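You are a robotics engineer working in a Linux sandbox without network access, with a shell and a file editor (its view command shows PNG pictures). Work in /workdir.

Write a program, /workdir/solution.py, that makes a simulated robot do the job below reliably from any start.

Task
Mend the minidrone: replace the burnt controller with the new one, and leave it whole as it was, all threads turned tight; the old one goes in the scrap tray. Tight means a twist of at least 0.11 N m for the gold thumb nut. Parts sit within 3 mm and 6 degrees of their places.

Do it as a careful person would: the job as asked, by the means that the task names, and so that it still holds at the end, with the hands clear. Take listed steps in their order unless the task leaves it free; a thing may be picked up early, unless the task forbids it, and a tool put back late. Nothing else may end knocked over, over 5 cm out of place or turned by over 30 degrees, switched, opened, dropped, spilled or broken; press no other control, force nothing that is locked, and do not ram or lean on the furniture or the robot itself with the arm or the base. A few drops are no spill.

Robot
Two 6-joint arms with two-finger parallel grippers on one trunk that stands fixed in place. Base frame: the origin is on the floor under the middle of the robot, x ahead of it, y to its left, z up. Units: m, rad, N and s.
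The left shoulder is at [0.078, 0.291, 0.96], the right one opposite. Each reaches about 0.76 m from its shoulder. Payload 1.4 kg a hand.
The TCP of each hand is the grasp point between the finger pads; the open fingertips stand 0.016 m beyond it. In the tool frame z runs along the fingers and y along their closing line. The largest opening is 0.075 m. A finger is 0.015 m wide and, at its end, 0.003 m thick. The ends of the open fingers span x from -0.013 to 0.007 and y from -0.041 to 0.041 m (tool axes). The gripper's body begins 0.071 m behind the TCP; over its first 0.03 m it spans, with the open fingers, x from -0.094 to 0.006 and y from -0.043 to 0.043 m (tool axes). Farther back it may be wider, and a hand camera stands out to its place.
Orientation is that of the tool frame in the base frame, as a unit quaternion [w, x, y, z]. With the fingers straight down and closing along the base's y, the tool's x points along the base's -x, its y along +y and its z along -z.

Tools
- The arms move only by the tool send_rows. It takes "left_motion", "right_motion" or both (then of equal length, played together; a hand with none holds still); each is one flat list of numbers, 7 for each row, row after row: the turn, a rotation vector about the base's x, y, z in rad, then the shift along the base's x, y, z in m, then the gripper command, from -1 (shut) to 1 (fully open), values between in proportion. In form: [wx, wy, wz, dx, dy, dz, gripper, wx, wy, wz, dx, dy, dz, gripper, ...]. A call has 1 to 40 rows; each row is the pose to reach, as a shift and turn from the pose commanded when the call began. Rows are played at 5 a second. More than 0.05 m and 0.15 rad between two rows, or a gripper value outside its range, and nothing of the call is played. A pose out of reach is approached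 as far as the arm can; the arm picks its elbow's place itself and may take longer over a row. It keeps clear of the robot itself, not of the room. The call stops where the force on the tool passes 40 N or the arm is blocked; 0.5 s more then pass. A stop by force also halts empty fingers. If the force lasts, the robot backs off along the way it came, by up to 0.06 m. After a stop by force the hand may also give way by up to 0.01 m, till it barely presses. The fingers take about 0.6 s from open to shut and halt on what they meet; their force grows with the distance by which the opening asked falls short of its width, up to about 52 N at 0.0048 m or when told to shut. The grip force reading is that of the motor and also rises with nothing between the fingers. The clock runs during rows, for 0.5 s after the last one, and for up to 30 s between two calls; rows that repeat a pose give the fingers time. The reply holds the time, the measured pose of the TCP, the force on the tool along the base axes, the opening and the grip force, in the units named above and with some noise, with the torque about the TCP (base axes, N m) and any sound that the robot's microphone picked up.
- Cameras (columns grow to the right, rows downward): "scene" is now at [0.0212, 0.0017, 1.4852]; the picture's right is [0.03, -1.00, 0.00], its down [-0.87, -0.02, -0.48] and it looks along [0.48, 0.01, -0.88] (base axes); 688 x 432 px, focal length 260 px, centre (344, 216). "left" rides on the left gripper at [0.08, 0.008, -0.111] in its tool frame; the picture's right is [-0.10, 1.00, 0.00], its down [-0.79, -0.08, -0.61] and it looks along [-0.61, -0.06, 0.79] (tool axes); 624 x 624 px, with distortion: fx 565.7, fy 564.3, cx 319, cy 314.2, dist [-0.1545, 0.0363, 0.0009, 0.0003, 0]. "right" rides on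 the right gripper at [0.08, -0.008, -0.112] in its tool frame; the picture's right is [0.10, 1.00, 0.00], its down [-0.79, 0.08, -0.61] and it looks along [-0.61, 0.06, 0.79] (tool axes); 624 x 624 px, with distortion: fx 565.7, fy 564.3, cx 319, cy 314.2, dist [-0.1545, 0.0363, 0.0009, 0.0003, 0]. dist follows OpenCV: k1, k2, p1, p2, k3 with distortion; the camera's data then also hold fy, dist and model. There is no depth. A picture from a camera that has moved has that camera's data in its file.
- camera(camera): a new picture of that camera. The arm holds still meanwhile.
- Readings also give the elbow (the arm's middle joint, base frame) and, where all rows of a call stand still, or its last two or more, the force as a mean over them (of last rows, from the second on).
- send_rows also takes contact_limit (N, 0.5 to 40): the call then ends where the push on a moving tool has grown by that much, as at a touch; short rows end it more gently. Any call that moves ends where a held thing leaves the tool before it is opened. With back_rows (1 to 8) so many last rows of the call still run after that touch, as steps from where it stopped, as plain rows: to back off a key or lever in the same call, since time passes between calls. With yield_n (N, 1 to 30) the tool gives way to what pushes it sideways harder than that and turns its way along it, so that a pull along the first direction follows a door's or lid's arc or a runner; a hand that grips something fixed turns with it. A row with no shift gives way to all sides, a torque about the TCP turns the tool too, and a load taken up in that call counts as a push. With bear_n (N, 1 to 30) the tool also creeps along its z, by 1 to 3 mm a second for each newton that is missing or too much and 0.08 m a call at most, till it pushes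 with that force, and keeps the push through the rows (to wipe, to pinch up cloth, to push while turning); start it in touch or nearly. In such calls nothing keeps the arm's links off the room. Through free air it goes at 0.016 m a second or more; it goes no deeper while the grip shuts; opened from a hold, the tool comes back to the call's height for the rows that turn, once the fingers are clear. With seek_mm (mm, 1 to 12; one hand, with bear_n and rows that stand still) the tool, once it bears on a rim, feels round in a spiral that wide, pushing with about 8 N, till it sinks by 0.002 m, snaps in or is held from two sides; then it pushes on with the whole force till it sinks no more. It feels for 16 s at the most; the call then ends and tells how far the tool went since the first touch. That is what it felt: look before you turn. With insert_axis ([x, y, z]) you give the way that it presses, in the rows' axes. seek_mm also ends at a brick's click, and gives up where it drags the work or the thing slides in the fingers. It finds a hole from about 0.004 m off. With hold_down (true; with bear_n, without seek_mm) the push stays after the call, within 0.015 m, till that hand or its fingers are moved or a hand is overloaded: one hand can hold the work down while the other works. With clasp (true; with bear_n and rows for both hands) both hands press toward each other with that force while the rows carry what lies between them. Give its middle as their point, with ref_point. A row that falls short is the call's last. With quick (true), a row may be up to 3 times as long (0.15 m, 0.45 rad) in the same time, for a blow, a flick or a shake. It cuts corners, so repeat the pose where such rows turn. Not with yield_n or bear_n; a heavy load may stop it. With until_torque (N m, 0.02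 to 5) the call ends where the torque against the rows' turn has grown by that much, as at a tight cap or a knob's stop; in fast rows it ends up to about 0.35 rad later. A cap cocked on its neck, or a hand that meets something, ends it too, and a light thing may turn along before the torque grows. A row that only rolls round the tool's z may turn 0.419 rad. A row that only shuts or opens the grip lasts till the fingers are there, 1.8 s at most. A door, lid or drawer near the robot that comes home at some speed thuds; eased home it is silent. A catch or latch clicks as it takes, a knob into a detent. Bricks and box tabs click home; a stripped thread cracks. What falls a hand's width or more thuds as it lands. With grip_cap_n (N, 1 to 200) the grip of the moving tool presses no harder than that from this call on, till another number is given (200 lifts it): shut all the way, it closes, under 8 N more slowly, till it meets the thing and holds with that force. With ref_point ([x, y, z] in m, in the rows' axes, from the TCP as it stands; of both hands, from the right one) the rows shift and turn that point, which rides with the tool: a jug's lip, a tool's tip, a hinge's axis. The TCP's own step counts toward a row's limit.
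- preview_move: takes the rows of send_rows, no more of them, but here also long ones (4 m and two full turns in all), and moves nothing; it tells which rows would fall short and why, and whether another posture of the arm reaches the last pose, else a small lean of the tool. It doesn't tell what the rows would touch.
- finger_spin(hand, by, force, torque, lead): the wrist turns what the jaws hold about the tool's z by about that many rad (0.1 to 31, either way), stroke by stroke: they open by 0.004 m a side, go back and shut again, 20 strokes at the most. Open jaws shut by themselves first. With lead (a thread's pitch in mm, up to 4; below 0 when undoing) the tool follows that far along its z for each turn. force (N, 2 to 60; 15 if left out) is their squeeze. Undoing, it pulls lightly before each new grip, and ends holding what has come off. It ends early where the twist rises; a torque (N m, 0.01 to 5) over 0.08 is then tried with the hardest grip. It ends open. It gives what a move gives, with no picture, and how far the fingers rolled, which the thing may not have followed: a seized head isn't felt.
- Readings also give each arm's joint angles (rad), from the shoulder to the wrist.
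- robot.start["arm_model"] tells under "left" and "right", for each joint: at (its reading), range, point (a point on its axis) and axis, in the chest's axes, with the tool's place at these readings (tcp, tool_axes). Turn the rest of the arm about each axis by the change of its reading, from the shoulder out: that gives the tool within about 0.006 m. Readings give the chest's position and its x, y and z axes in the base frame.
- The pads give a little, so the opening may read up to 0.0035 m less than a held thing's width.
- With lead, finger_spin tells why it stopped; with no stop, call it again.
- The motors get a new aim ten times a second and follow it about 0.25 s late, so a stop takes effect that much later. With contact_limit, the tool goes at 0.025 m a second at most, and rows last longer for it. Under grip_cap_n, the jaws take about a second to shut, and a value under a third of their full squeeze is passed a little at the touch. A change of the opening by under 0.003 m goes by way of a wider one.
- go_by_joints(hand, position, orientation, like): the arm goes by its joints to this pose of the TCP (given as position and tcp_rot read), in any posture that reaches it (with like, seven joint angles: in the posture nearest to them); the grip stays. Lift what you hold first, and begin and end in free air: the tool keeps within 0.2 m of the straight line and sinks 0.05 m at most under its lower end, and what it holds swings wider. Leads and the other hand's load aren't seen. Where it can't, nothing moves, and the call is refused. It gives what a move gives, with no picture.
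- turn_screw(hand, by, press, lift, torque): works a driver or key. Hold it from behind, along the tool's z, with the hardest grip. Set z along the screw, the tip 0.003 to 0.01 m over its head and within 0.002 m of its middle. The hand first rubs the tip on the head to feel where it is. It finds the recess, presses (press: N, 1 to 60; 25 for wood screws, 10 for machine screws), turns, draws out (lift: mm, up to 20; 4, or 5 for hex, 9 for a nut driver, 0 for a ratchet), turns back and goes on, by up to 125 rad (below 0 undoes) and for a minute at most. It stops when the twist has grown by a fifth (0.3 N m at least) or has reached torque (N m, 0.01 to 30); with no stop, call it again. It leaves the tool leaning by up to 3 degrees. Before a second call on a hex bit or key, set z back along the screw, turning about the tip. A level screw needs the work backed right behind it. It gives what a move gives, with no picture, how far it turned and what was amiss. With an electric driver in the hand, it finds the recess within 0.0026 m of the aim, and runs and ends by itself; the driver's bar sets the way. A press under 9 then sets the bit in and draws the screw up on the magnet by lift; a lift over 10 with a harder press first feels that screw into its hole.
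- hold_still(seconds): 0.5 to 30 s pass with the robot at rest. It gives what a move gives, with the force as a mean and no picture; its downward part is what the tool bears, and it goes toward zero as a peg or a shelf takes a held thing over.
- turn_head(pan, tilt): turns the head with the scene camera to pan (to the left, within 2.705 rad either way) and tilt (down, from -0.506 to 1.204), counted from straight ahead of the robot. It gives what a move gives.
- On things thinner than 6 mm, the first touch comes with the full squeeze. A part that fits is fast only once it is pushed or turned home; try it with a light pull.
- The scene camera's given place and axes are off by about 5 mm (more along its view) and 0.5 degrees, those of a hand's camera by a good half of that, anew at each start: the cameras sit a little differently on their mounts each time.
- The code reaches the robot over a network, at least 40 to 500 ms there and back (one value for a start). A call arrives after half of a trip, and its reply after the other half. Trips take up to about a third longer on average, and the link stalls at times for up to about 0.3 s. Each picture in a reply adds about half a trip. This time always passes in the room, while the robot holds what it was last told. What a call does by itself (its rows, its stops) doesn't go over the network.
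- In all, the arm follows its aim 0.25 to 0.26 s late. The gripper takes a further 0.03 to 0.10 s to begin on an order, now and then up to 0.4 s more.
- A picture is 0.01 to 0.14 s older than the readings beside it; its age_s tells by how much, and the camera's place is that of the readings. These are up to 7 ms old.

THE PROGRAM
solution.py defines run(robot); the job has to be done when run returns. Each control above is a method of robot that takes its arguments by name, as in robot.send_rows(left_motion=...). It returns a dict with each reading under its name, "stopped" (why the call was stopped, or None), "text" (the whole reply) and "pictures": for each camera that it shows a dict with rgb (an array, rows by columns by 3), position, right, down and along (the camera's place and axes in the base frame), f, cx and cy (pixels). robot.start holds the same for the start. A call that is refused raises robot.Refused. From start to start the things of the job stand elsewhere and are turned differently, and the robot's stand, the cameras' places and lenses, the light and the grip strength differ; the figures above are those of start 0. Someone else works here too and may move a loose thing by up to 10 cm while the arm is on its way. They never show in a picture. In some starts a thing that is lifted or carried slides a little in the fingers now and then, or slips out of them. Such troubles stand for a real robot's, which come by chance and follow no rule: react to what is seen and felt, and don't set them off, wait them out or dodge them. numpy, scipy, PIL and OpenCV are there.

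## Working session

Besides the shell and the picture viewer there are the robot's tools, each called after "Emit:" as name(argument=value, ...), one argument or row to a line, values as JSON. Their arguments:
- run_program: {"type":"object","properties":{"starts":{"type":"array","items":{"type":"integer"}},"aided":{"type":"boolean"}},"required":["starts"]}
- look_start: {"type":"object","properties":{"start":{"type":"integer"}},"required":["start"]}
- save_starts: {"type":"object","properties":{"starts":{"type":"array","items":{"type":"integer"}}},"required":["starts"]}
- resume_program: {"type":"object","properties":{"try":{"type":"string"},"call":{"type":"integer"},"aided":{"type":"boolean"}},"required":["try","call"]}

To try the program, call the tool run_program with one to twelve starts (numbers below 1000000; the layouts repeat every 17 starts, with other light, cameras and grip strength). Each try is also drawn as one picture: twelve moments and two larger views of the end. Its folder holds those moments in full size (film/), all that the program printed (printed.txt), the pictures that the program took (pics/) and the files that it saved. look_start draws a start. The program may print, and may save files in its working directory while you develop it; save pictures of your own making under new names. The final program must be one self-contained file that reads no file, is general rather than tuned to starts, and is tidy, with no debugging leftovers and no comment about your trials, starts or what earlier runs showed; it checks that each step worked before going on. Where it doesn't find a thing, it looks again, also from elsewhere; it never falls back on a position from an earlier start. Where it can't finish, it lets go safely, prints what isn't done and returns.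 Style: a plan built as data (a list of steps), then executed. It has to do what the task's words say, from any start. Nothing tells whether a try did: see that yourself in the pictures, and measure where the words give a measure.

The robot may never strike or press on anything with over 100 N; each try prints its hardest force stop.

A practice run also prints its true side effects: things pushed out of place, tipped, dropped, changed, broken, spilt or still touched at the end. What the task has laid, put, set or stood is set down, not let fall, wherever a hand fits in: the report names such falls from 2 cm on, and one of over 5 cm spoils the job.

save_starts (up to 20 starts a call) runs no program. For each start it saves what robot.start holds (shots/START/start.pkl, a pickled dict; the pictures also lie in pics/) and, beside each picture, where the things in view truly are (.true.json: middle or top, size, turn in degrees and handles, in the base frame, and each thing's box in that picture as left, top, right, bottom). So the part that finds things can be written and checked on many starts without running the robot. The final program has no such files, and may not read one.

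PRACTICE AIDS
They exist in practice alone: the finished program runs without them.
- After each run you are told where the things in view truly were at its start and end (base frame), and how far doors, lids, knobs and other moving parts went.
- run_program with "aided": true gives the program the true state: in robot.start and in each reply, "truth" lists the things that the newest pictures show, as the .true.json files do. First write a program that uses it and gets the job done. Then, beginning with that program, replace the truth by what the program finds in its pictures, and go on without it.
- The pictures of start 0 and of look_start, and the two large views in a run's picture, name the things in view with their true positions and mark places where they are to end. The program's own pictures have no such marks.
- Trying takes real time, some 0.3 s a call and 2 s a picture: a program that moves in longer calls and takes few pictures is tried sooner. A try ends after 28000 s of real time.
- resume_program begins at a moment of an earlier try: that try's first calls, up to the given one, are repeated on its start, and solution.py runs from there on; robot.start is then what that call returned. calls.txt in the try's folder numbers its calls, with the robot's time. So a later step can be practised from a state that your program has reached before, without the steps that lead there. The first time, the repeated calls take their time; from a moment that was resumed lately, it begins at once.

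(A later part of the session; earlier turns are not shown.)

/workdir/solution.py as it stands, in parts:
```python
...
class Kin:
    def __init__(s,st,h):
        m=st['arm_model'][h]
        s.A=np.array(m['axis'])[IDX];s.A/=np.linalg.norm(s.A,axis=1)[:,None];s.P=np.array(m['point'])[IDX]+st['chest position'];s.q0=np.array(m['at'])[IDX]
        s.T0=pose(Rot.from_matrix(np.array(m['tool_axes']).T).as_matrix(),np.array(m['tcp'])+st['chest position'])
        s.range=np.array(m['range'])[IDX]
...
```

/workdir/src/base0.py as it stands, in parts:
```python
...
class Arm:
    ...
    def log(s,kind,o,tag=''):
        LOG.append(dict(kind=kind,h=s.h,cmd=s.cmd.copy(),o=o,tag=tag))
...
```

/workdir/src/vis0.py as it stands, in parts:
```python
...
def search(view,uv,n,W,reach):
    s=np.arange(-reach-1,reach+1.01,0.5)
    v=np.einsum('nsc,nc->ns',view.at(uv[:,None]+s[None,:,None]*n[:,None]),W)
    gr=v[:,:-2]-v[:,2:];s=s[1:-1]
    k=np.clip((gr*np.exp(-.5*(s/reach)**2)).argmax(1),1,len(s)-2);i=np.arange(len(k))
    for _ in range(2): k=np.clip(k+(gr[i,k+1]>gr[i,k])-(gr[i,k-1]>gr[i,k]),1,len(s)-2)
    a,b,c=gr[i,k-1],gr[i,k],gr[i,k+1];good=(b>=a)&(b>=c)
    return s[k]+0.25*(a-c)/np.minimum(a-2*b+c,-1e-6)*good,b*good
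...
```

```bash
cd /workdir; df -h . | tail -1; du -sh runs; cat runs/008_start1/calls.txt | head -8; mkdir -p old; cp solution.py old/collect8.py
cat > src/a_geometry.py <<'E'
import cv2
import numpy as np
from scipy.spatial import ConvexHull
from scipy.spatial.transform import Rotation


# ------------------------------------------------------------------ geometry

def rot(vector):
    return cv2.Rodrigues(np.asarray(vector, float))[0]


def rotvec(matrix):
    return Rotation.from_matrix(matrix).as_rotvec()


def pose(turn=np.eye(3), place=(0, 0, 0)):
    T = np.eye(4)
    T[:3, :3], T[:3, 3] = turn, place
    return T


def shift(x=0.0, y=0.0, z=0.0):
    return pose(place=(x, y, z))


def spin(yaw):
    return pose(rot([0, 0, yaw]))


def twist(x):
    """The pose given by three shifts and a rotation vector."""
    return pose(rot(x[3:]), x[:3])


def inv(T):
    return pose(T[:3, :3].T, -T[:3, :3].T @ T[:3, 3])


def apply(T, points):
    return np.asarray(points) @ T[:3, :3].T + T[:3, 3]


def difference(A, B):
    """Shift and turn, in the outer axes, that take pose B to pose A."""
    return np.r_[A[:3, 3] - B[:3, 3], rotvec(A[:3, :3] @ B[:3, :3].T)]


def moved(T, step):
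    return pose(rot(step[3:]) @ T[:3, :3], T[:3, 3] + step[:3])


def wrap(angle):
    return (angle + np.pi) % (2 * np.pi) - np.pi


def yaw_of(T):
    return np.arctan2(T[1, 0] - T[0, 1], T[0, 0] + T[1, 1])


def lean_of(T):
    return np.arccos(np.clip(T[2, 2], -1, 1))


def level(T, z):
    """The pose stood upright at height z."""
    return shift(T[0, 3], T[1, 3], z) @ spin(yaw_of(T))


def circle(radius, centre=(0, 0), corners=24):
    angles = np.arange(corners) * 2 * np.pi / corners
    return np.c_[np.cos(angles), np.sin(angles)] * radius + centre


def box(half_x, half_y, rounding=0.0, centre=(0, 0)):
    points = []
    for quarter, (sx, sy) in enumerate([(1, 1), (-1, 1), (-1, -1), (1, -1)]):
        for part in np.linspace(0, 1, 4) if rounding else [0]:
            angle = (quarter + part) * np.pi / 2
            points.append([sx * (half_x - rounding) + rounding * np.cos(angle),
                           sy * (half_y - rounding) + rounding * np.sin(angle)])
    return np.array(points) + centre
E
cat > src/b_vision.py <<'E'


# -------------------------------------------------------------------- vision

# Weights of red, green and blue that are higher inside a surface than around it.
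PINK, WOOD, GOLD = (.5, -1, .5), (.6, .4, -.5), (.5, .5, -1)
GREEN, PURPLE, RED = (-.5, 1, -.5), (.2, -1, .8), (1, -.5, -.5)
LIGHT, DARK = (.4, .4, .2), (-.4, -.4, -.2)


class View:
    """A picture with its lens."""

    def __init__(self, picture):
        self.rgb = np.asarray(picture['rgb'], np.float32)
        self.smooth = cv2.GaussianBlur(self.rgb, (0, 0), 0.7)
        self.size = np.array(self.rgb.shape[1::-1])
        self.focal = np.array([picture['f'], picture.get('fy', picture['f'])])
        self.centre = np.array([picture['cx'], picture['cy']])
        self.dist = np.array(picture.get('dist', np.zeros(5)), float)
        axes = np.array([picture['right'], picture['down'], picture['along']]).T
        self.given = pose(rot(rotvec(axes)), picture['position'])

    def pixels(self, points):
        depth = np.maximum(points[..., 2], 1e-3)
        x, y = points[..., 0] / depth, points[..., 1] / depth
        r = np.minimum(x * x + y * y, 1.2)
        k1, k2, p1, p2, k3 = self.dist
        gain = 1 + r * (k1 + r * (k2 + r * k3))
        return np.stack([x * gain + 2 * p1 * x * y + p2 * (r + 2 * x * x),
                         y * gain + p1 * (r + 2 * y * y) + 2 * p2 * x * y], -1) * self.focal + self.centre

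    def rays(self, pixels):
        matrix = np.array([[self.focal[0], 0, self.centre[0]], [0, self.focal[1], self.centre[1]], [0, 0, 1]])
        flat = cv2.undistortPoints(np.array(pixels, float).reshape(-1, 1, 2), matrix, self.dist)[:, 0]
        return np.c_[flat, np.ones(len(flat))]

    def shows(self, points):
        uv = self.pixels(points)
        return (points[:, 2] > 0.02) & (uv > 4).all(1) & (uv < self.size - 5).all(1)

    def colours(self, uv):
        uv = uv.astype(np.float32)
        return cv2.remap(self.smooth, uv[..., 0], uv[..., 1], cv2.INTER_CUBIC, borderMode=cv2.BORDER_REPLICATE)

    def normals(self, C, points, tangents):
        """Where edge points appear, and the outward direction of their edge there."""
        uv = self.pixels(apply(C, points))
        along = self.pixels(apply(C, points + tangents * 1e-4)) - uv
        along /= np.linalg.norm(along, axis=1)[:, None] + 1e-12
        return uv, np.c_[-along[:, 1], along[:, 0]]

    def edges(self, uv, normals, tints, reach):
        """Offset and trust of the best edge across each point; without tints, any change of colour counts."""
        steps = np.arange(-reach - 1, reach + 1.01, 0.5)
        line = self.colours(uv[:, None] + steps[None, :, None] * normals[:, None])
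        drop, steps = line[:, :-2] - line[:, 2:], steps[1:-1]
        slope = np.linalg.norm(drop, axis=2) if tints is None else np.einsum('nsc,nc->ns', drop, tints)
        rows, last = np.arange(len(uv)), len(steps) - 2
        peak = np.clip((slope * np.exp(-.5 * (steps / reach) ** 2)).argmax(1), 1, last)
        for _ in range(2):
            here = slope[rows, peak]
            peak = np.clip(peak + (slope[rows, peak + 1] > here) - (slope[rows, peak - 1] > here), 1, last)
        before, here, after = (slope[rows, peak + i] for i in (-1, 0, 1))
        found = (here >= before) & (here >= after)
        offset = steps[peak] + found * .25 * (before - after) / np.minimum(before - 2 * here + after, -1e-6)
        return offset, np.clip((here * found - 2) / 8, 0, 1)


class Prism:
    """A convex upright piece of a model. With a tint, its outline is looked for; if solid, it hides others."""

    def __init__(self, outline, bottom, top, tint=None, solid=True, spacing=0.003):
        self.corners, self.bottom, self.top = np.array(outline, float), bottom, top
        self.tint, self.solid, self.spacing = tint, solid and top > bottom, spacing
        sides = np.roll(self.corners, -1, 0) - self.corners
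        lengths = np.linalg.norm(sides, axis=1)
        self.along = sides / lengths[:, None]
        self.outward = np.c_[self.along[:, 1], -self.along[:, 0]]
        self.offsets = (self.outward * self.corners).sum(1)
        counts = np.maximum(1, np.round(lengths / spacing).astype(int))
        self.side = np.repeat(np.arange(len(sides)), counts)
        parts = np.concatenate([(np.arange(n) + .5) / n for n in counts])
        self.points = self.corners[self.side] + sides[self.side] * parts[:, None]
        self.planes = np.r_[np.c_[self.outward, 0 * lengths, -self.offsets], [[0, 0, 1, -top], [0, 0, -1, bottom]]]

    def outline(self, eye):
        """Points and tangents of the silhouette seen from above."""
        facing = self.outward @ eye[:2] > self.offsets
        heights = np.where(facing[self.side], self.bottom, self.top)
        points, tangents = [np.c_[self.points, heights]], [np.c_[self.along[self.side], 0 * heights]]
        heights = np.arange(self.bottom + self.spacing / 2, self.top - self.spacing / 2, self.spacing / 1.5)
        for i in np.nonzero(facing != np.roll(facing, 1))[0]:
            points.append(np.c_[np.tile(self.corners[i], (len(heights), 1)), heights])
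            tangents.append(np.tile([0, 0, -1. if facing[i] else 1.], (len(heights), 1)))
        return np.concatenate(points), np.concatenate(tangents)


def hidden(points, planes):
    """Which points lie in or behind a convex body, all in the camera's frame."""
    slope = points @ planes[:, :3].T
    with np.errstate(divide='ignore', invalid='ignore'):
        cut = -planes[:, 3] / slope
    enters, leaves = np.where(slope < 0, cut, 0).max(1), np.where(slope > 0, cut, 1).min(1)
    return (enters < leaves) & (enters < 0.995)


def bodies(model, C):
    """The solid pieces of a model as planes in the camera's frame."""
    return [piece.planes @ inv(C) for piece in model if piece.solid]


def visible_edges(view, model, C, screens):
    """Points, tangents and tints of the edges of a model that no piece of it, and no screen, hides."""
    back = inv(C)
    lines = [(i, *piece.outline(back[:3, 3])) for i, piece in enumerate(model) if piece.tint]
    owner = np.concatenate([np.full(len(points), i) for i, points, _ in lines])
    points, tangents = (np.concatenate([line[k] for line in lines]) for k in (1, 2))
    seen = apply(C, points)
    keep = view.shows(seen)
    for i, piece in enumerate(model):
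        if piece.solid:
            keep &= ~hidden(seen, piece.planes @ back) | (owner == i)
    for planes in screens:
        keep &= ~hidden(seen, planes)
    return points[keep], tangents[keep], np.array([model[i].tint for i in owner[keep]], float).reshape(-1, 3)


def refine(sources, C, spread, reaches):
    """Pulls the pose C (model to camera) onto the edges in the pictures.

    Each source is a view and a function that gives the edges for a pose. Spread says how far the pose may
    be off, along and about the model's axes. Gives the pose, and the share and the number of edges met."""
    x, prior = np.zeros(6), np.diag(1 / np.square(spread))
    met = total = 0
    for reach in reaches:
        here, matches = C @ twist(x), []
        for view, edges_at in sources:
            points, tangents, tints = edges_at(here)
            if len(points):
                uv, normals = view.normals(here, points, tangents)
                offset, trust = view.edges(uv, normals, tints, reach)
                matches.append((view, points, uv + offset[:, None] * normals, normals, trust))
        if not matches:
            return C, 0.0, 0.0
        trust = np.concatenate([match[4] for match in matches])
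        for _ in range(3):
            poses = [C @ twist(x + nudge) for nudge in np.r_[np.zeros((1, 6)), 1e-5 * np.eye(6)]]
            misses = np.hstack([((view.pixels(np.array([apply(P, points) for P in poses])) - aims) * normals).sum(-1)
                                for view, points, aims, normals, _ in matches])
            miss, slopes = misses[0], (misses[1:] - misses[0]) / 1e-5
            weight = trust / (1 + (3 * miss / reach) ** 2) ** 2
            x = x - np.linalg.solve((slopes * weight) @ slopes.T + prior, slopes @ (weight * miss) + prior @ x)
        met, total = (trust * (np.abs(miss) < 1)).sum(), len(miss)
    return C @ twist(x), met / total, met


def fit(view, model, C, spread, screens=(), reaches=(10, 6, 4, 3, 2, 2)):
    return refine([(view, lambda at: visible_edges(view, model, at, screens))], C, spread, reaches)


def slide(view, model, C, span, screens=(), turns=(0,), scales=(1,)):
    """Shifts, turns and scales the model's outline over the picture, and gives the pose that matches best."""
    points, tangents, tints = visible_edges(view, model, C, screens)
    if not len(points):
        return C
    uv, normals = view.normals(C, points, tangents)
    small = cv2.GaussianBlur(cv2.resize(view.rgb, None, fx=.25, fy=.25, interpolation=cv2.INTER_AREA), (0, 0), 0.8)
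    half = int(span) // 4
    rim = half + 40
    slopes = np.pad(np.dstack([np.gradient(small, axis=1), np.gradient(small, axis=0)]), ((rim, rim), (rim, rim), (0, 0)))
    middle, best = uv.mean(0), (-np.inf,)
    weights = -np.c_[tints * normals[:, :1], tints * normals[:, 1:]].astype(np.float32)
    for turn in turns:
        for scale in scales:
            cells = np.round(((uv - middle) @ rot([0, 0, turn])[:2, :2].T * scale + middle - 1.5) / 4).astype(int) + rim
            score = sum(np.clip(slopes[v - half:v + half + 1, u - half:u + half + 1] @ weight, -3, 8)
                        for (u, v), weight in zip(cells, weights))
            row, column = np.unravel_index(score.argmax(), score.shape)
            best = max(best, (score.max(), turn, scale, 4. * (column - half), 4. * (row - half)))
    _, turn, scale, *offset = best
    old, new = (ray / np.linalg.norm(ray) for ray in view.rays([middle, middle + offset]))
    depth = np.linalg.norm(apply(C, points).mean(0))
    return pose(rot(np.cross(old, new)) @ rot(old * turn)) @ pose(place=old * depth * (1 / scale - 1)) @ C
E
cat > src/c_models.py <<'E'


# -------------------------------------------------------------------- models
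# The drone's frame has its origin on the bench under its middle, and y toward its tail.
# Each loose part has its origin in the middle of its underside.

BENCH = 0.78
STUD_Y = 0.042


def frame_model():
    model = [Prism(box(.08366, .08366), .0008, .0082, WOOD),
             Prism(box(.015, .0617, .005), .0227, .0265, DARK),
             Prism(box(.023, .0235), .0227, .0265),
             Prism(box(.011, .011, centre=(0, -.058)), .026, .048)]
    for sx in (-1, 1):
        model.append(Prism(box(.0115, .0037, .001, (0, sx * STUD_Y)), .026, .052))
        for sy in (-1, 1):
            motor = np.array([sx, sy]) * .05805
            turn = rot([0, 0, np.arctan2(sy, sx)])[:2, :2]
            model += [Prism(box(.03, .0054, centre=(.05, 0)) @ turn.T, .0227, .0265, DARK),
                      Prism(circle(.0125, motor, 12), .009, .026),
                      Prism(circle(.0102, motor, 12), .020, .038),
                      Prism(circle(.0105, motor), .03845, .04045, PINK),
                      Prism(circle(.0025, motor, 6), .040, .052)]
    return model


def nut_model():
    return [Prism(circle(.0099), .0073, .019, GOLD),
            Prism(circle(.00277, corners=12), .0191, .0191, DARK)]


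def canopy_model():
    return [Prism(box(.0182, .054, .006), 0, .0018, DARK),
            Prism(box(.0133, .01255), .002, .0059, PINK),
            Prism(box(.008, .008), .004, .020)]


def board_model():
    return [Prism(box(.02, .02, .004), 0, .009)]


def controller_model():
    return [Prism(box(.0215, .0215, .004), 0, .009)]


# The outline of a finger as its hand's camera sees it: x, y outward from the pad, z in the tool frame.
FINGER_CORNERS = np.array([[-.04515, .00197, -.028], [-.01809, .00015, .00205], [-.00526, .0001, .016],
                           [.00508, .00012, .016], [.00609, .0025, .016], [.00575, .00305, .015],
                           [.00572, .00552, .001], [.00596, .00761, -.0116], [.00615, .0193, -.04]])
FINGER_EDGES = [(0, 1, 16), (1, 2, 8), (2, 3, 4), (3, 4, 3), (5, 6, 8), (6, 7, 6), (7, 8, 12)]
# Sections through a finger: z, least x, greatest y.
FINGER_SECTIONS = [(.016, -.0053, .003), (-.012, -.031, .0077), (-.07, -.08, .032)]


def finger_outline(gap):
    points, tangents = [], []
    for side in (1, -1):
        corners = (FINGER_CORNERS + [0, gap / 2, 0]) * [1, side, 1]
        for a, b, count in FINGER_EDGES:
            edge = corners[b] - corners[a]
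            points.append(corners[a] + (np.arange(count)[:, None] + .5) / count * edge)
            tangents.append(np.tile(edge / np.linalg.norm(edge), (count, 1)))
    return np.concatenate(points), np.concatenate(tangents), None


def hand_bodies(gap):
    """Fingers and palm as convex bodies in the tool frame."""
    hulls = [[[x, y, z] for x in (-.1, .012) for y in (-.1, .1) for z in (-.058, -.1)]]
    for side in (1, -1):
        for pair in zip(FINGER_SECTIONS, FINGER_SECTIONS[1:]):
            hulls.append([[x, side * (gap / 2 + y), z] for z, back, out in pair for x in (back, .006) for y in (0, out)])
    return [ConvexHull(hull).equations - [0, 0, 0, .0007] for hull in hulls]
E
cat > src/d_arm.py <<'E'


# ---------------------------------------------------------------------- arms

JOINTS = [0, 1, 3, 4, 5, 6]                                  # the third joint of the readings never moves
FRICTION = np.array([7.5, 28, 15, 16, 16, 15]) * 1e-3        # how far each joint trails its command
DOWNWARD = np.array([1, 1, 1, -1, 1, 1])                     # the ways the joints turn on a last approach
WIDE = 0.075


class Trouble(Exception):
    """A step did not come off."""


def hand_turn(yaw, tilt):
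    """Fingers down and leaning by tilt toward yaw, with the camera behind them."""
    return pose(rot([0, 0, yaw]) @ rot([0, -tilt, 0]) @ np.diag([-1., 1, -1]))


class Chain:
    """The kinematics of one arm."""

    def __init__(self, start, side):
        model, chest = start['arm_model'][side], np.array(start['chest position'])
        self.axes = np.array(model['axis'])[JOINTS]
        self.axes /= np.linalg.norm(self.axes, axis=1)[:, None]
        self.points = np.array(model['point'])[JOINTS] + chest
        self.rest = np.array(model['at'])[JOINTS]
        self.range = np.array(model['range'])[JOINTS]
        self.tool = pose(rot(rotvec(np.array(model['tool_axes']).T)), model['tcp'] + chest)

    def forward(self, q):
        """The tool's pose and its Jacobian."""
        T, points, axes = np.eye(4), [], []
        for axis, point, angle in zip(self.axes, self.points, q - self.rest):
            points.append(apply(T, point))
            axes.append(T[:3, :3] @ axis)
            turn = rot(axis * angle)
            T = T @ pose(turn, point - turn @ point)
        T = T @ self.tool
        return T, np.r_[np.cross(axes, T[:3, 3] - points).T, np.transpose(axes)]

    def pose(self, q):
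        return self.forward(q)[0]

    def solve(self, T, q):
        """The joint angles near q that give T, or None."""
        q = np.array(q, float)
        for _ in range(40):
            at, J = self.forward(q)
            error = difference(T, at)
            if np.abs(error).max() < 1e-6:
                return q
            step = np.linalg.solve(J.T @ J + 1e-6 * np.eye(6), J.T @ error)
            q += step * min(1, 0.4 / np.abs(step).max())
        return None


class Arm:
    """One arm with its hand camera. Poses are true ones: the joint readings plus the offsets last seen."""

    def __init__(self, robot, side):
        self.robot, self.side, self.chain = robot, side, Chain(robot.start, side)
        self.offsets, self.bias = np.zeros(6), np.zeros(6)
        self.take(robot.start)
        self.command, self.aim, self.opening = self.q.copy(), self.q.copy(), self.gap
        view = View(robot.start['pictures'][side])
        self.given_mount = inv(self.chain.pose(self.q)) @ view.given
        self.mount, self.finger_views = self.given_mount, []

    def take(self, reply):
        """Merges the rounded readings of joints and tool into joint angles."""
        q = np.array(reply[self.side + '_joint angles'])[JOINTS]
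        w, *xyz = reply[self.side + '_tcp_rot']
        at, J = self.chain.forward(q)
        error = difference(pose(Rotation.from_quat([*xyz, w]).as_matrix(), reply[self.side + '_position']), at)
        weight = 1 / np.repeat([7e-5, 6e-4], 3)
        self.q = q + np.linalg.lstsq(np.r_[J * weight[:, None], np.eye(6) / 5e-4],
                                     np.r_[error * weight, np.zeros(6)], rcond=None)[0]
        self.gap = reply[self.side + '_finger_gap']
        return reply

    @property
    def tool(self):
        return self.chain.pose(self.q + self.offsets)

    @property
    def eye(self):
        return self.tool @ self.mount

    def angles(self, T, near=None):
        """The readings at which the tool is at T."""
        q = self.chain.solve(T, (self.q if near is None else near) + self.offsets)
        if q is None:
            raise Trouble('a pose is out of reach')
        return q - self.offsets

    def play(self, commands, openings=None, **options):
        """Sends joint commands as rows, with the fingers' opening for each."""
        openings = np.broadcast_to(self.opening if openings is None else openings, len(commands))
        most = (.13, .4) if options.get('quick') else (.045, .14)
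        rows, last = [], self.command
        for command, opening in zip(commands, openings):
            step = difference(self.chain.pose(command), self.chain.pose(last))
            count = int(max(np.linalg.norm(step[:3]) / most[0], np.linalg.norm(step[3:]) / most[1])) + 1
            rows += [(last + (command - last) * (i + 1) / count, opening) for i in range(count)]
            last = command
        for first in range(0, len(rows), 40):
            batch, origin = rows[first:first + 40], self.chain.pose(self.command)
            motion = [float(number) for command, opening in batch for number in
                      (*np.roll(difference(self.chain.pose(command), origin), 3), np.clip(2 * opening / WIDE - 1, -1, 1))]
            reply = self.take(self.robot.send_rows(**{self.side + '_motion': motion}, **options))
            self.command, self.opening = batch[-1]
            if reply['stopped']:
                self.command = self.q.copy()
                break
        return reply

    def ahead(self, path):
        """Commands that run ahead of a path of joint angles by what friction takes."""
        lead, last, commands = np.clip(self.command - self.bias - self.aim, -FRICTION, FRICTION), self.aim, []
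        for q in path:
            lead = np.clip(lead + 4 * (q - last), -FRICTION, FRICTION)
            commands.append(q + lead + self.bias)
            last = q
        self.aim = last
        return commands

    def line(self, T, pace=.035):
        """Joint angles along the straight way to T, slowing toward its end."""
        start, path = self.chain.pose(self.aim + self.offsets), [self.aim]
        way = difference(T, start)
        count = int(1.5 * max(np.linalg.norm(way[:3]), .25 * np.linalg.norm(way[3:])) / pace) + 2
        for part in np.linspace(0, 1, count + 1)[1:]:
            path.append(self.angles(moved(start, way * part * part * (3 - 2 * part)), path[-1]))
        return path[1:]

    def move(self, T, opening=None, pace=.035, **options):
        return self.play(self.ahead(self.line(T, pace)), opening, **options)

    def settle(self, T, opening=None, run_up=.02):
        """Comes to rest at T, all joints creeping up to it from the same side."""
        self.aim = self.angles(T)
        end = self.aim + self.bias + DOWNWARD * FRICTION
        start = self.aim + self.bias - DOWNWARD * (FRICTION + run_up)
        slack = self.aim + self.bias + DOWNWARD * (FRICTION - run_up - .004)
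        self.play([start] * 3 + list(np.linspace(slack, end, int(run_up / .004) + 2)) + [end], opening)
        self.bias += .6 * (self.aim - self.q)

    def grip(self, opening, **options):
        return self.play([self.command] * 3, opening, **options)

    def picture(self):
        view = View(self.robot.camera(camera=self.side)['pictures'][self.side])
        self.q = self.chain.solve(view.given @ inv(self.given_mount), self.q)
        return view

    def screens(self):
        return [planes @ self.mount for planes in hand_bodies(self.gap)]

    def calibrate(self, view):
        """Finds where the camera sits on the hand from the outline of the open fingers."""
        self.finger_views.append(view)
        outline = finger_outline(WIDE)
        sources = [(seen, lambda at: outline) for seen in self.finger_views]
        C, share, _ = refine(sources, inv(self.given_mount), [.003] * 6, (24, 18, 12, 8, 6, 4, 3, 2, 2))
        self.mount = inv(C)
        return share

    def anchor(self, eye):
        """Takes the camera's true pose, as a picture told it."""
        q = self.chain.solve(eye @ inv(self.mount), self.q + self.offsets)
        if q is not None:
            self.offsets = q - self.q
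E
cat > src/z_dev.py <<'E'


# ------------------------------------------------------------- dev harness
import pickle, traceback, time
np.set_printoptions(precision=4, suppress=True, linewidth=200)
LOG = []
def note(kind, **kw):
    LOG.append(dict(kind=kind, **kw))
def mm(x, d=1): return np.round(np.asarray(x) * 1000, d)
class Spy:
    def __init__(s, robot):
        s.r = robot; s.start = robot.start; s.Refused = robot.Refused; s.n = 0; s.truth = robot.start.get('truth'); s.t = 0
    def __getattr__(s, name):
        f = getattr(s.r, name)
        def call(**kw):
            s.n += 1
            o = f(**kw)
            if o.get('truth'): s.truth = o['truth']
            s.t = o.get('time_s', s.t)
            small = {k: v for k, v in o.items() if k != 'pictures'}
            small['pictures'] = {c: {k: v for k, v in p.items() if k != 'rgb'} for c, p in (o.get('pictures') or {}).items()}
            note('call', n=s.n, name=name, kw=kw, o=small)
            return o
        return call
    def true(s, name):
        return [t for t in s.truth if name in t['name'] and 'centre' in t]
def run(robot):
    spy = Spy(robot)
    try:
        main(spy)
    except Exception:
        traceback.print_exc()
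        print(traceback.format_exc())
    finally:
        st = {k: v for k, v in robot.start.items() if k != 'pictures'}
        st['pictures'] = {c: {k: v for k, v in p.items() if k != 'rgb'} for c, p in (robot.start.get('pictures') or {}).items()}
        pickle.dump((st, LOG), open('log.pkl', 'wb'))
E
python3 - <<'E'
import pickle
st=pickle.load(open('/workdir/shots/1/start.pkl','rb'))
import json
for t in json.load(open('/workdir/shots/1/pics/000_right.true.json'))[:12] if isinstance(json.load(open('/workdir/shots/1/pics/000_right.true.json')),list) else json.load(open('/workdir/shots/1/pics/000_right.true.json')).items(): print(str(t)[:900])
E
```

```text
/dev/vda        252G  2.4G   79G   3% /
566M	runs
1 3.0 s send_rows
2 5.5 s send_rows
3 5.8 s camera
4 7.6 s send_rows
5 7.7 s camera
6 9.4 s send_rows
7 9.6 s camera
8 11.3 s send_rows
('time_s', 0.0)
('things', [{'name': 'new controller', 'centre': [0.407, -0.203, 0.784], 'size': [0.051, 0.043, 0.009], 'yaw': -63.0, 'tilt': 0, 'foot_top_z': [0.78, 0.789], 'box': [222, 221, 305, 294]}, {'name': 'purple flight board', 'centre': [0.384, -0.04, 0.82], 'size': [0.04, 0.04, 0.009], 'yaw': -90.0, 'tilt': 0, 'foot_top_z': [0.816, 0.825], 'box': [482, 235, 548, 254]}, {'name': 'canopy plate', 'centre': [0.384, -0.04, 0.842], 'size': [0.108, 0.036, 0.02], 'yaw': -90.0, 'tilt': 0, 'foot_top_z': [0.832, 0.852], 'box': [431, 246, 600, 306]}, {'name': 'gold thumb nut', 'centre': [0.384, 0.002, 0.844], 'size': [0.02, 0.02, 0.019], 'yaw': -90.0, 'tilt': 0, 'foot_top_z': [0.834, 0.853], 'box': [566, 275, 603, 311]}, {'name': 'gold thumb nut', 'centre': [0.384, -0.082, 0.844], 'size': [0.02, 0.02, 0.019], 'yaw': -90.0, 'tilt': 0, 'foot_top_z': [0.834, 0.853], 'box': [440, 266, 458, 302]}, {'name': 'bu
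```

```bash
cd /workdir; cat > src/x_common.py <<'E'
def setup(robot, side):
    c = robot.true('minidrone frame')[0]['centre']
    W = shift(c[0] - .0005, c[1], BENCH)
    A = Arm(robot, side); B = Arm(robot, 'left' if side == 'right' else 'right')
    sg = 1 if side == 'right' else -1
    return W, A, B, sg
def whole(nuts=(1, -1), canopy=True, board=True, ctrl=True):
    def put(model, x, y, z):
        return [Prism(p.corners + (x, y), p.bottom + z, p.top + z, p.tint) for p in model]
    M = frame_model()
    if ctrl: M += put(controller_model(), 0, 0, .027)
    if board: M += put(board_model(), 0, 0, .036)
    if canopy: M += put(canopy_model(), 0, 0, .052)
    for s in nuts: M += put(nut_model(), 0, s * STUD_Y, .054)
    return M
def look(A, W, M, span=24, tag='', calib=False, extra=()):
    v = A.picture()
    if calib: print('calib', round(A.calibrate(v), 2), mm(difference(A.mount, A.given_mount)))
    C = inv(A.eye) @ W; sc = A.screens() + list(extra); old = A.tool
    if span > 30: C = slide(v, M, C, span, sc, (-.08, -.04, 0, .04, .08), (.93, 1, 1.07))
    else: C = slide(v, M, C, span, sc)
    C, share, met = fit(v, M, C, [.01] * 3 + [.03] * 3, sc)
    if share > .25: A.anchor(W @ inv(C))
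    note('look', n=A.robot.n, side=A.side, C=C, mount=A.mount, gap=A.gap, tag=tag, q=A.q, offsets=A.offsets)
    print('%5.1f look %-8s n=%d share %.2f met %3d jump' % (A.robot.t, tag, A.robot.n, share, met), mm(difference(A.tool, old)[:3]), 'at', mm((inv(W) @ A.tool)[:3, 3]))
    return v
def servo(A, W, M, T, tol=.0008, tries=4, tag='', run_up=.02, extra=()):
    for i in range(tries):
        A.settle(T, run_up=run_up)
        e0 = difference(A.tool, T)
        look(A, W, M, tag=tag, extra=extra)
        e = difference(A.tool, T)
        print('   settle err', mm(e0[:3]), 'after look', mm(e), 'bias', mm(A.bias, 0))
        if np.linalg.norm(e[:2]) < tol and abs(e[2]) < 2 * tol: break
def nuts(robot):
    return [(t['centre'], t['yaw'], t['tilt']) for t in robot.true('thumb nut')]
E
cat > src/x1.py <<'E'
def main(robot):
    W, A, B, sg = setup(robot, 'right')
    B.move(shift(.28, .38 * sg, .98) @ hand_turn(0, 0))
    nut = W @ shift(0, -STUD_Y * sg)
    az = np.arctan2(nut[1, 3] + .3 * sg, nut[0, 3] - .06)
    M = whole()
    A.move(W @ spin(az) @ shift(-.05, 0, .18) @ hand_turn(0, .1)); A.grip(WIDE)
    look(A, W, M, 90, 'survey', True)
    A.move(nut @ shift(z=.115) @ hand_turn(az, 0)); A.grip(WIDE)
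    look(A, W, M, 40, 'hover', True)
    servo(A, W, M, nut @ shift(z=.095) @ hand_turn(az, 0), tag='above')
    A.grip(.034)
    A.move(nut @ shift(z=.079) @ hand_turn(az, 0), pace=.003); A.grip(.034)
    look(A, W, M, tag='down')
    for i in range(8):
        o = A.take(robot.finger_spin(hand='right', by=-6.28, force=15, torque=0.3, lead=-1.0))
        print(o['text'][:600] if i == 0 else (o['stopped'], o['text'][:200]))
        look(A, W, M, tag='spun'); print(nuts(robot), 'gap', A.gap)
        if A.gap < .022: break
E
cat > build.sh <<'E'
#!/bin/bash
cd /workdir; cat src/a_geometry.py src/b_vision.py src/c_models.py src/d_arm.py src/z_dev.py src/x_common.py src/$1.py > solution.py; python3 -m py_compile solution.py
E
chmod +x build.sh; ./build.sh x1
```

```text
(no output)
```

Emit:
run_program(
  starts=[1],
  aided=true,
)

```text
start 1: the program ran to its end; ended at 66 s after 19 calls; force stops 0; side effects: mend lid is still touched; mend nut1 is still touched; picture: runs/009_start1/film.png
truly, at the start (base frame, m): new controller middle [0.407, -0.203, 0.784], turned -63.0 degrees; purple flight board middle [0.384, -0.04, 0.82], turned -90.0 degrees; canopy plate middle [0.384, -0.04, 0.842], turned -90.0 degrees; gold thumb nut middle [0.384, 0.002, 0.844], turned -90.0 degrees; gold thumb nut middle [0.384, -0.082, 0.844], turned -90.0 degrees; burnt controller middle [0.384, -0.036, 0.811], turned -90.0 degrees; scrap tray top [0.371, 0.132, 0.784], turned 90.0 degrees; scrap tray middle [0.371, 0.132, 0.794], turned -90.0 degrees; minidrone frame middle [0.384, -0.04, 0.815], turned -90.0 degrees; orange left-turning propeller middle [0.576, -0.2, 0.783], turned -171.0 degrees; orange right-turning propeller middle [0.561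, -0.342, 0.783], turned -134.0 degrees
truly, at the end (base frame, m): new controller middle [0.407, -0.203, 0.784], turned -63.0 degrees; purple flight board middle [0.384, -0.039, 0.821], turned -90.0 degrees; canopy plate middle [0.384, -0.039, 0.842], turned -90.0 degrees; gold thumb nut middle [0.384, 0.003, 0.844], turned -90.0 degrees; gold thumb nut middle [0.384, -0.081, 0.844], turned 5.0 degrees; burnt controller middle [0.384, -0.035, 0.812], turned -90.0 degrees; scrap tray top [0.371, 0.132, 0.784], turned 90.0 degrees; minidrone frame middle [0.384, -0.039, 0.815], turned -90.0 degrees; scrap tray middle [0.371, 0.132, 0.794], turned -90.0 degrees; white parts tray middle [0.726, -0.076, 0.797], turned 92.0 degrees; red screwdriver middle [0.701, 0.014, 0.792], turned 175.0 degrees; green left-turning propeller middle [0.665, -0.291, 0.783], turned 152.0 degrees; steel tweezers middle [0.772, 0.079, 0.782], turned 96.0 degrees; arm switch middle [0.775, -0.279, 0.854], turned to -16.0 degrees (shut -16.0, open 16.0); drone transmitter middle [0.794, -0.22, 0.799], turned 93.0 degrees; rubber battery pad middle [0.83, -0.056, 0.781], turned 90.0 degrees
truly, parts that move: arm switch turns from -16 (shut) to 16 (open) degrees: -16 at the start, -16 to -16 on the way, -16 at the end
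calib 0.85 [ 5.5 -1.8 -6.1 -0.1  0.1 -1.3]
  7.3 look survey   n=4 share 0.82 met 474 jump [ -0.1 -13.1   0.3] at [-41.6 -41.6 177.1]
calib 0.87 [ 5.6 -1.9 -6.2 -0.3 -0.2 -1.9]
 10.7 look hover    n=7 share 0.75 met 356 jump [-0.4  4.4  1.1] at [ -1.5 -39.2 114.3]
 14.0 look above    n=9 share 0.69 met 302 jump [ 1.4 -2.7  0.7] at [  0.5 -45.7  94.9]
   settle err [-0.8 -0.5 -0.9] after look [ 0.5 -3.7 -0.1 -3.7  5.8 -5.5] bias [ 1. -1. -1. -1.  2. -0.]
 17.2 look above    n=11 share 0.71 met 308 jump [-0.1 -0.4 -0.1] at [ -0.7 -42.9  94.2]
   settle err [-0.7 -0.4 -1. ] after look [-0.7 -0.9 -0.8 -3.3  4.   3.4] bias [ 0. -3. -1. -2.  1.  2.]
 20.4 look above    n=13 share 0.69 met 300 jump [ 0.1 -0.   0.1] at [  0.6 -42.4  95.2]
   settle err [0.4 0.1 0. ] after look [ 0.6 -0.4  0.2  0.4 -3.2  1.6] bias [-0. -2. -2. -1. -0.  3.]
 26.2 look down     n=17 share 0.71 met 268 jump [ 0.1 -0.3 -0.1] at [ -0.9 -42.8  78. ]
time_s: 65.4
left_position: [0.2819, 0.3814, 0.9774]
left_tcp_rot: [-0.004, -0.002, 1.0, -0.003]
left_wrist_force: [-0.2, 0.3, 0.3]
left_ft_torque: [-0.02, 0.0, -0.03]
left_finger_gap: 0.0748
left_grasp_force: 0.0
left_joint angles: [-0.298, 0.031, 0.0, 1.806, 1.314, 1.569, -0.295]
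left_elbow: [0.0847, 0.3055, 1.2241]
right_position: [0.3857, -0.0648, 0.8562]
right_tcp_rot: [0.001, 0.984, -0.179, 0.026]
right_wrist_force: [3.1, 2.1, 0.0]
right_ft_torque: [0.02, -0.01, -0.06]
right_finger_gap: 0.0187
right_grasp_force: 12.9
right_joint angles: [0.742, 0.475, 0.0, 1.747, 0.888, 1.614, -2.042]
ri
 65.4 look spun     n=19 share 0.67 met 236 jump [-1.1 -4.8 -3.1] at [  4.4 -43.8  70.6]
[([0.384, 0.003, 0.844], -90.0, 0), ([0.384, -0.081, 0.844], 6.0, 0)] gap 0.0187
```

```bash
cd /workdir; cat > tmp/rl.py <<'E'
import pickle,glob,sys
def rl(run):
    d=glob.glob(f'/workdir/runs/{run}*')[0];st,L=pickle.load(open(d+'/log.pkl','rb'));return d,st,L
E
python3 - <<'E'
exec(open('/workdir/tmp/rl.py').read())
d,st,L=rl('009')
for e in L:
    if e['kind']=='call' and e['name']=='finger_spin':
        print([k for k in e['o']]);print(e['o']['text'][600:]);print(e['o']['stopped'])
E
ls runs/009_start1/pics runs/009_start1/film; cat runs/009_start1/calls.txt | tail -4
```

```text
['stopped', 'text', 'time_s', 'left_position', 'left_tcp_rot', 'left_wrist_force', 'left_ft_torque', 'left_finger_gap', 'left_grasp_force', 'left_joint angles', 'left_elbow', 'right_position', 'right_tcp_rot', 'right_wrist_force', 'right_ft_torque', 'right_finger_gap', 'right_grasp_force', 'right_joint angles', 'right_elbow', 'chest position', 'chest axes', 'head pan, tilt', 'fingers rolled', 'strokes', 'truth', 'pictures']
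ght_elbow: [0.1658, -0.2058, 1.1943]
chest position: [0.0, 0.0001, 0.9601]
chest axes: [[1.0, 0.0, 0.0], [0.0, 1.0, 0.0], [0.0, 0.0, 1.0]]
head pan, tilt: [-0.15, 1.101]
fingers rolled: -1.92
strokes: 5
stopped: the arm has no room for the strokes
the arm has no room for the strokes
runs/009_start1/film:
00_0s.png
01_6s.png
02_6s.png
03_14s.png
04_14s.png
05_20s.png
06_20s.png
07_26s.png
08_26s.png
09_65s.png
10_65s.png
11_66s.png

runs/009_start1/pics:
000_left.json
000_left.png
000_right.json
000_right.png
000_scene.json
000_scene.png
005_right.json
005_right.png
008_right.json
008_right.png
011_right.json
011_right.png
013_right.json
013_right.png
016_right.json
016_right.png
021_right.json
021_right.png
024_right.json
024_right.png
16 26.2 s send_rows
17 26.4 s camera
18 65.4 s finger_spin
19 65.6 s camera
```

View /workdir/runs/009_start1/film.png

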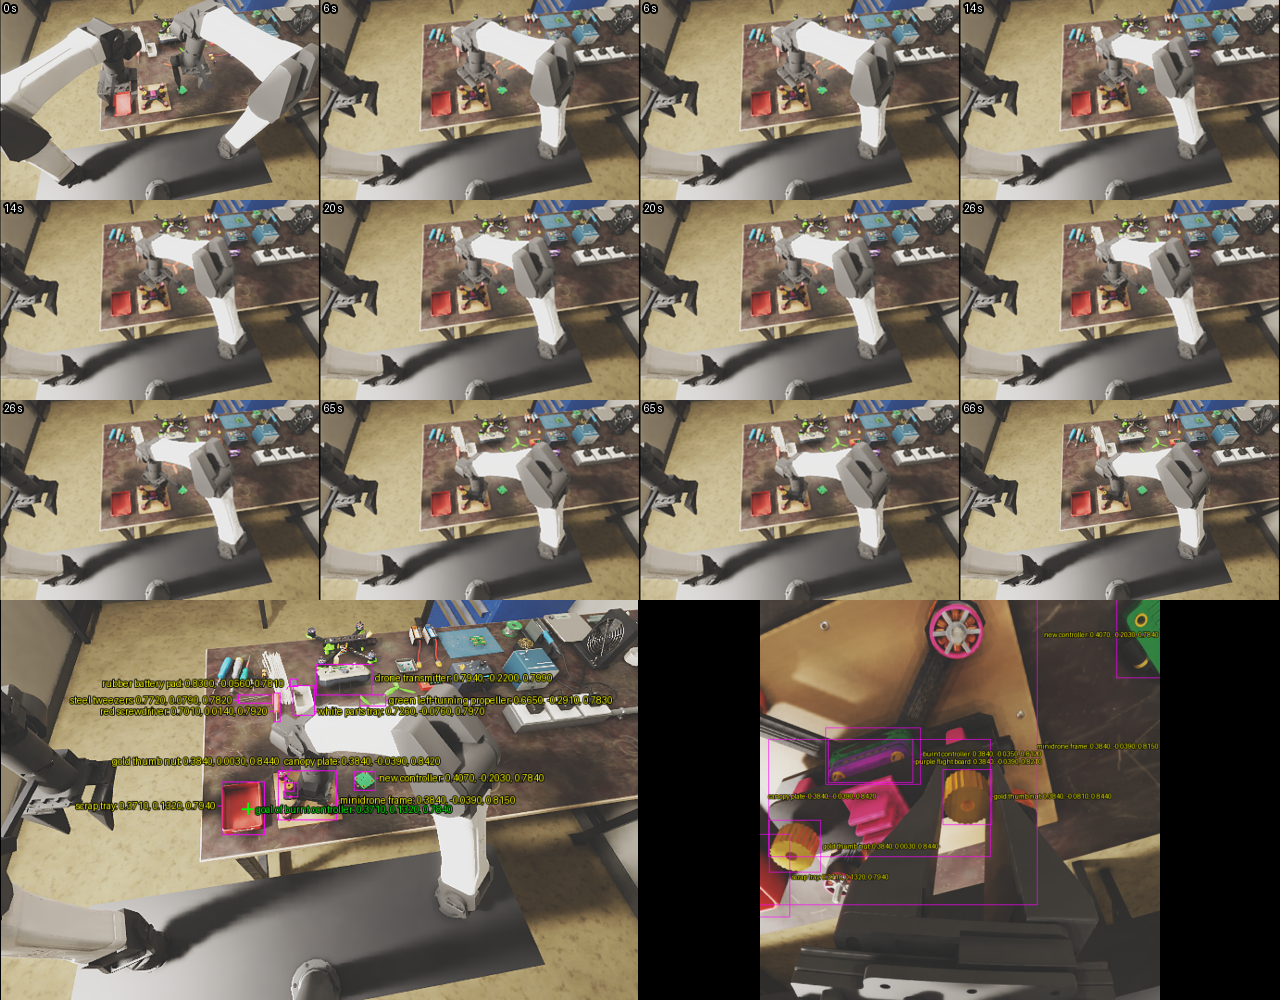

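```bash
cd /workdir; cat > src/x2.py <<'E'
def arc(A, P, a0, a1, tilt, step=.13):
    path = [A.aim]
    for a in np.linspace(a0, a1, int(abs(a1 - a0) / step) + 2)[1:]:
        path.append(A.angles(P @ hand_turn(a, tilt), path[-1]))
    return A.ahead(path[1:])
def main(robot):
    W, A, B, sg = setup(robot, 'right')
    B.move(shift(.28, .38 * sg, .98) @ hand_turn(0, 0))
    nut = W @ shift(0, -STUD_Y * sg)
    az = np.arctan2(nut[1, 3] + .3 * sg, nut[0, 3] - .06)
    M = whole()
    A.move(W @ spin(az) @ shift(-.05, 0, .18) @ hand_turn(0, .1)); A.grip(WIDE)
    look(A, W, M, 90, 'survey', True)
    a0, a1 = az - 1.4, az + 1.4
    A.move(nut @ shift(z=.115) @ hand_turn(a0, 0)); A.grip(WIDE)
    look(A, W, M, 40, 'hover', True)
    servo(A, W, M, nut @ shift(z=.095) @ hand_turn(a0, 0), tag='above', tol=.0015)
    A.grip(.034)
    P = nut @ shift(z=.0795)
    A.move(P @ hand_turn(a0, 0), pace=.003); A.grip(.034)
    look(A, W, M, tag='down')
    for i in range(14):
        o = A.grip(0.0, grip_cap_n=20)
        print('gap', A.gap, o['right_grasp_force'], 'at', mm((inv(W) @ A.tool)[:3, 3]))
        o = A.play(arc(A, P, a0, a1, 0) + [A.command] * 0)
        print(o['stopped'], 'F', o['right_wrist_force'], o['right_ft_torque'], 'gap', A.gap, 'lagroll', mm(A.aim - A.q, 0))
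        A.grip(.034)
        look(A, W, M, tag='end'); print(nuts(robot), robot.true('frame')[0]['centre'], robot.true('frame')[0]['yaw'])
        A.play(arc(A, P, a1, a0, 0))
        look(A, W, M, tag='back')
E
./build.sh x2
```

```text
(no output)
```

Emit:
run_program(
  starts=[1],
  aided=true,
)

```text
start 1: the program ran to its end; ended at 238 s after 99 calls; force stops 0; side effects: none; picture: runs/010_start1/film.png
truly, at the start (base frame, m): new controller middle [0.407, -0.203, 0.784], turned -63.0 degrees; purple flight board middle [0.384, -0.04, 0.82], turned -90.0 degrees; canopy plate middle [0.384, -0.04, 0.842], turned -90.0 degrees; gold thumb nut middle [0.384, 0.002, 0.844], turned -90.0 degrees; gold thumb nut middle [0.384, -0.082, 0.844], turned -90.0 degrees; burnt controller middle [0.384, -0.036, 0.811], turned -90.0 degrees; scrap tray top [0.371, 0.132, 0.784], turned 90.0 degrees; scrap tray middle [0.371, 0.132, 0.794], turned -90.0 degrees; minidrone frame middle [0.384, -0.04, 0.815], turned -90.0 degrees; orange left-turning propeller middle [0.576, -0.2, 0.783], turned -171.0 degrees; orange right-turning propeller middle [0.561, -0.342, 0.783], turned -134.0 degrees
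truly, at the end (base frame, m): new controller middle [0.407, -0.203, 0.784], turned -63.0 degrees; purple flight board middle [0.384, -0.04, 0.82], turned -91.0 degrees; canopy plate middle [0.384, -0.04, 0.842], turned -90.0 degrees; gold thumb nut middle [0.384, 0.002, 0.844], turned -90.0 degrees; gold thumb nut middle [0.385, -0.082, 0.849], turned -45.0 degrees; burnt controller middle [0.385, -0.036, 0.811], turned -91.0 degrees; scrap tray top [0.371, 0.132, 0.784], turned 90.0 degrees; minidrone frame middle [0.384, -0.04, 0.815], turned -90.0 degrees; scrap tray middle [0.371, 0.132, 0.794], turned -90.0 degrees; orange left-turning propeller middle [0.576, -0.2, 0.783], turned -171.0 degrees; orange right-turning propeller middle [0.561, -0.342, 0.783], turned -134.0 degrees; white parts tray middle [0.726, -0.076, 0.797], turned 92.0 degrees; red screwdriver middle [0.701, 0.014, 0.792], turned 175.0 degrees; green left-turning propeller middle [0.665, -0.291, 0.783], turned 152.0 degrees; steel tweezers middle [0.772, 0.079, 0.782], turned 96.0 degrees; arm switch middle [0.775, -0.279, 0.854], turned to -16.0 degrees (shut -16.0, open 16.0)
truly, parts that move: arm switch turns from -16 (shut) to 16 (open) degrees: -16 at the start, -16 to -16 on the way, -16 at the end; roll stick turns from 0 (shut) to 22 (open) degrees: -0 at the start, -0 to -0 on the way, -0 at the end
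6.3 -0.1] at [ -0.5 -36.9  78.4]
gap 0.019 18.4 at [ -1.6 -39.4  78. ]
None F [4.1, 4.2, -0.1] [-0.17, 0.12, -0.08] gap 0.019 lagroll [ -3.  -1.   1.  12.   7. -26.]
156.4 look end      n=67 share 0.38 met 157 jump [ 0.3 -4.3  0.7] at [  0.7 -43.5  79.8]
[([0.384, 0.001, 0.844], -90.0, 0), ([0.384, -0.083, 0.847], -110.0, 0)] [0.384, -0.041, 0.815] -90.0
162.0 look back     n=69 share 0.61 met 224 jump [-0.5  3.7  1.4] at [ -1.4 -38.2  80.7]
gap 0.018 17.8 at [ -1.9 -39.4  80. ]
None F [5.2, 4.9, 0.9] [-0.11, 0.21, -0.06] gap 0.018 lagroll [ -4.  -0.   6.   5.  -6. -29.]
171.2 look end      n=73 share 0.38 met 157 jump [-0.  -4.7  0.1] at [  1.  -45.3  81.2]
[([0.384, 0.002, 0.844], -90.0, 0), ([0.384, -0.082, 0.847], 46.0, 0)] [0.384, -0.04, 0.815] -90.0
177.1 look back     n=75 share 0.56 met 202 jump [0.1 4.2 0.7] at [ -0.4 -38.7  79.5]
gap 0.0189 18.7 at [ -1.5 -40.4  79. ]
None F [3.6, 5.1, -0.1] [-0.03, 0.04, -0.09] gap 0.0189 lagroll [ -8.   1.   3.   7.  -7. -29.]
186.4 look end      n=79 share 0.62 met 260 jump [ 0.6 -3.9 -1.2] at [  0.9 -43.4  79.6]
[([0.384, 0.001, 0.844], -90.0, 0), ([0.384, -0.083, 0.848], -153.0, 0)] [0.384, -0.041, 0.815] -90.0
192.3 look back     n=81 share 0.54 met 194 jump [-0.3  4.7  0.4] at [ -0.7 -38.4  78.9]
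gap 0.0183 18.1 at [ -1.2 -39.7  78.7]
None F [3.9, 3.7, 0.5] [-0.02, 0.01, -0.12] gap 0.0183 lagroll [ -5.  -1.   5.   7.  10. -31.]
201.6 look end      n=85 share 0.64 met 268 jump [ 1.1 -5.9 -0.8] at [ -0.2 -44.8  77.9]
[([0.384, 0.002, 0.844], -90.0, 0), ([0.384, -0.082, 0.848], 1.0, 0)] [0.384, -0.04, 0.815] -90.0
207.4 look back     n=87 share 0.55 met 206 jump [-0.7  5.4  0.1] at [ -2.4 -36.2  79.7]
gap 0.0193 19.2 at [ -3.6 -37.7  78.9]
None F [5.5, 2.8, 0.1] [-0.04, 0.03, -0.05] gap 0.0193 lagroll [  1.  -2.   7.  -0.  10. -30.]
216.7 look end      n=91 share 0.62 met 257 jump [ 2.5 -5.5 -1. ] at [  1.4 -47.1  78.2]
[([0.383, 0.002, 0.844], -90.0, 0), ([0.384, -0.082, 0.848], 161.0, 0)] [0.384, -0.04, 0.815] -90.0
222.5 look back     n=93 share 0.64 met 228 jump [-0.8  5.6 -0.2] at [ -1.1 -38.   78.2]
gap 0.018 17.1 at [ -1.5 -38.7  77.9]
None F [4.0, 3.0, -0.1] [0.02, -0.05, -0.05] gap 0.018 lagroll [ -2.  -6.   8.   7.   7. -30.]
231.8 look end      n=97 share 0.44 met 184 jump [-0.1 -6.1  0.5] at [  1.4 -45.   79.4]
[([0.384, 0.002, 0.844], -90.0, 0), ([0.385, -0.082, 0.849], -45.0, 0)] [0.384, -0.04, 0.815] -90.0
237.6 look back     n=99 share 0.56 met 207 jump [-0.4  4.4  1. ] at [ -0.7 -37.9  79.9]
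```

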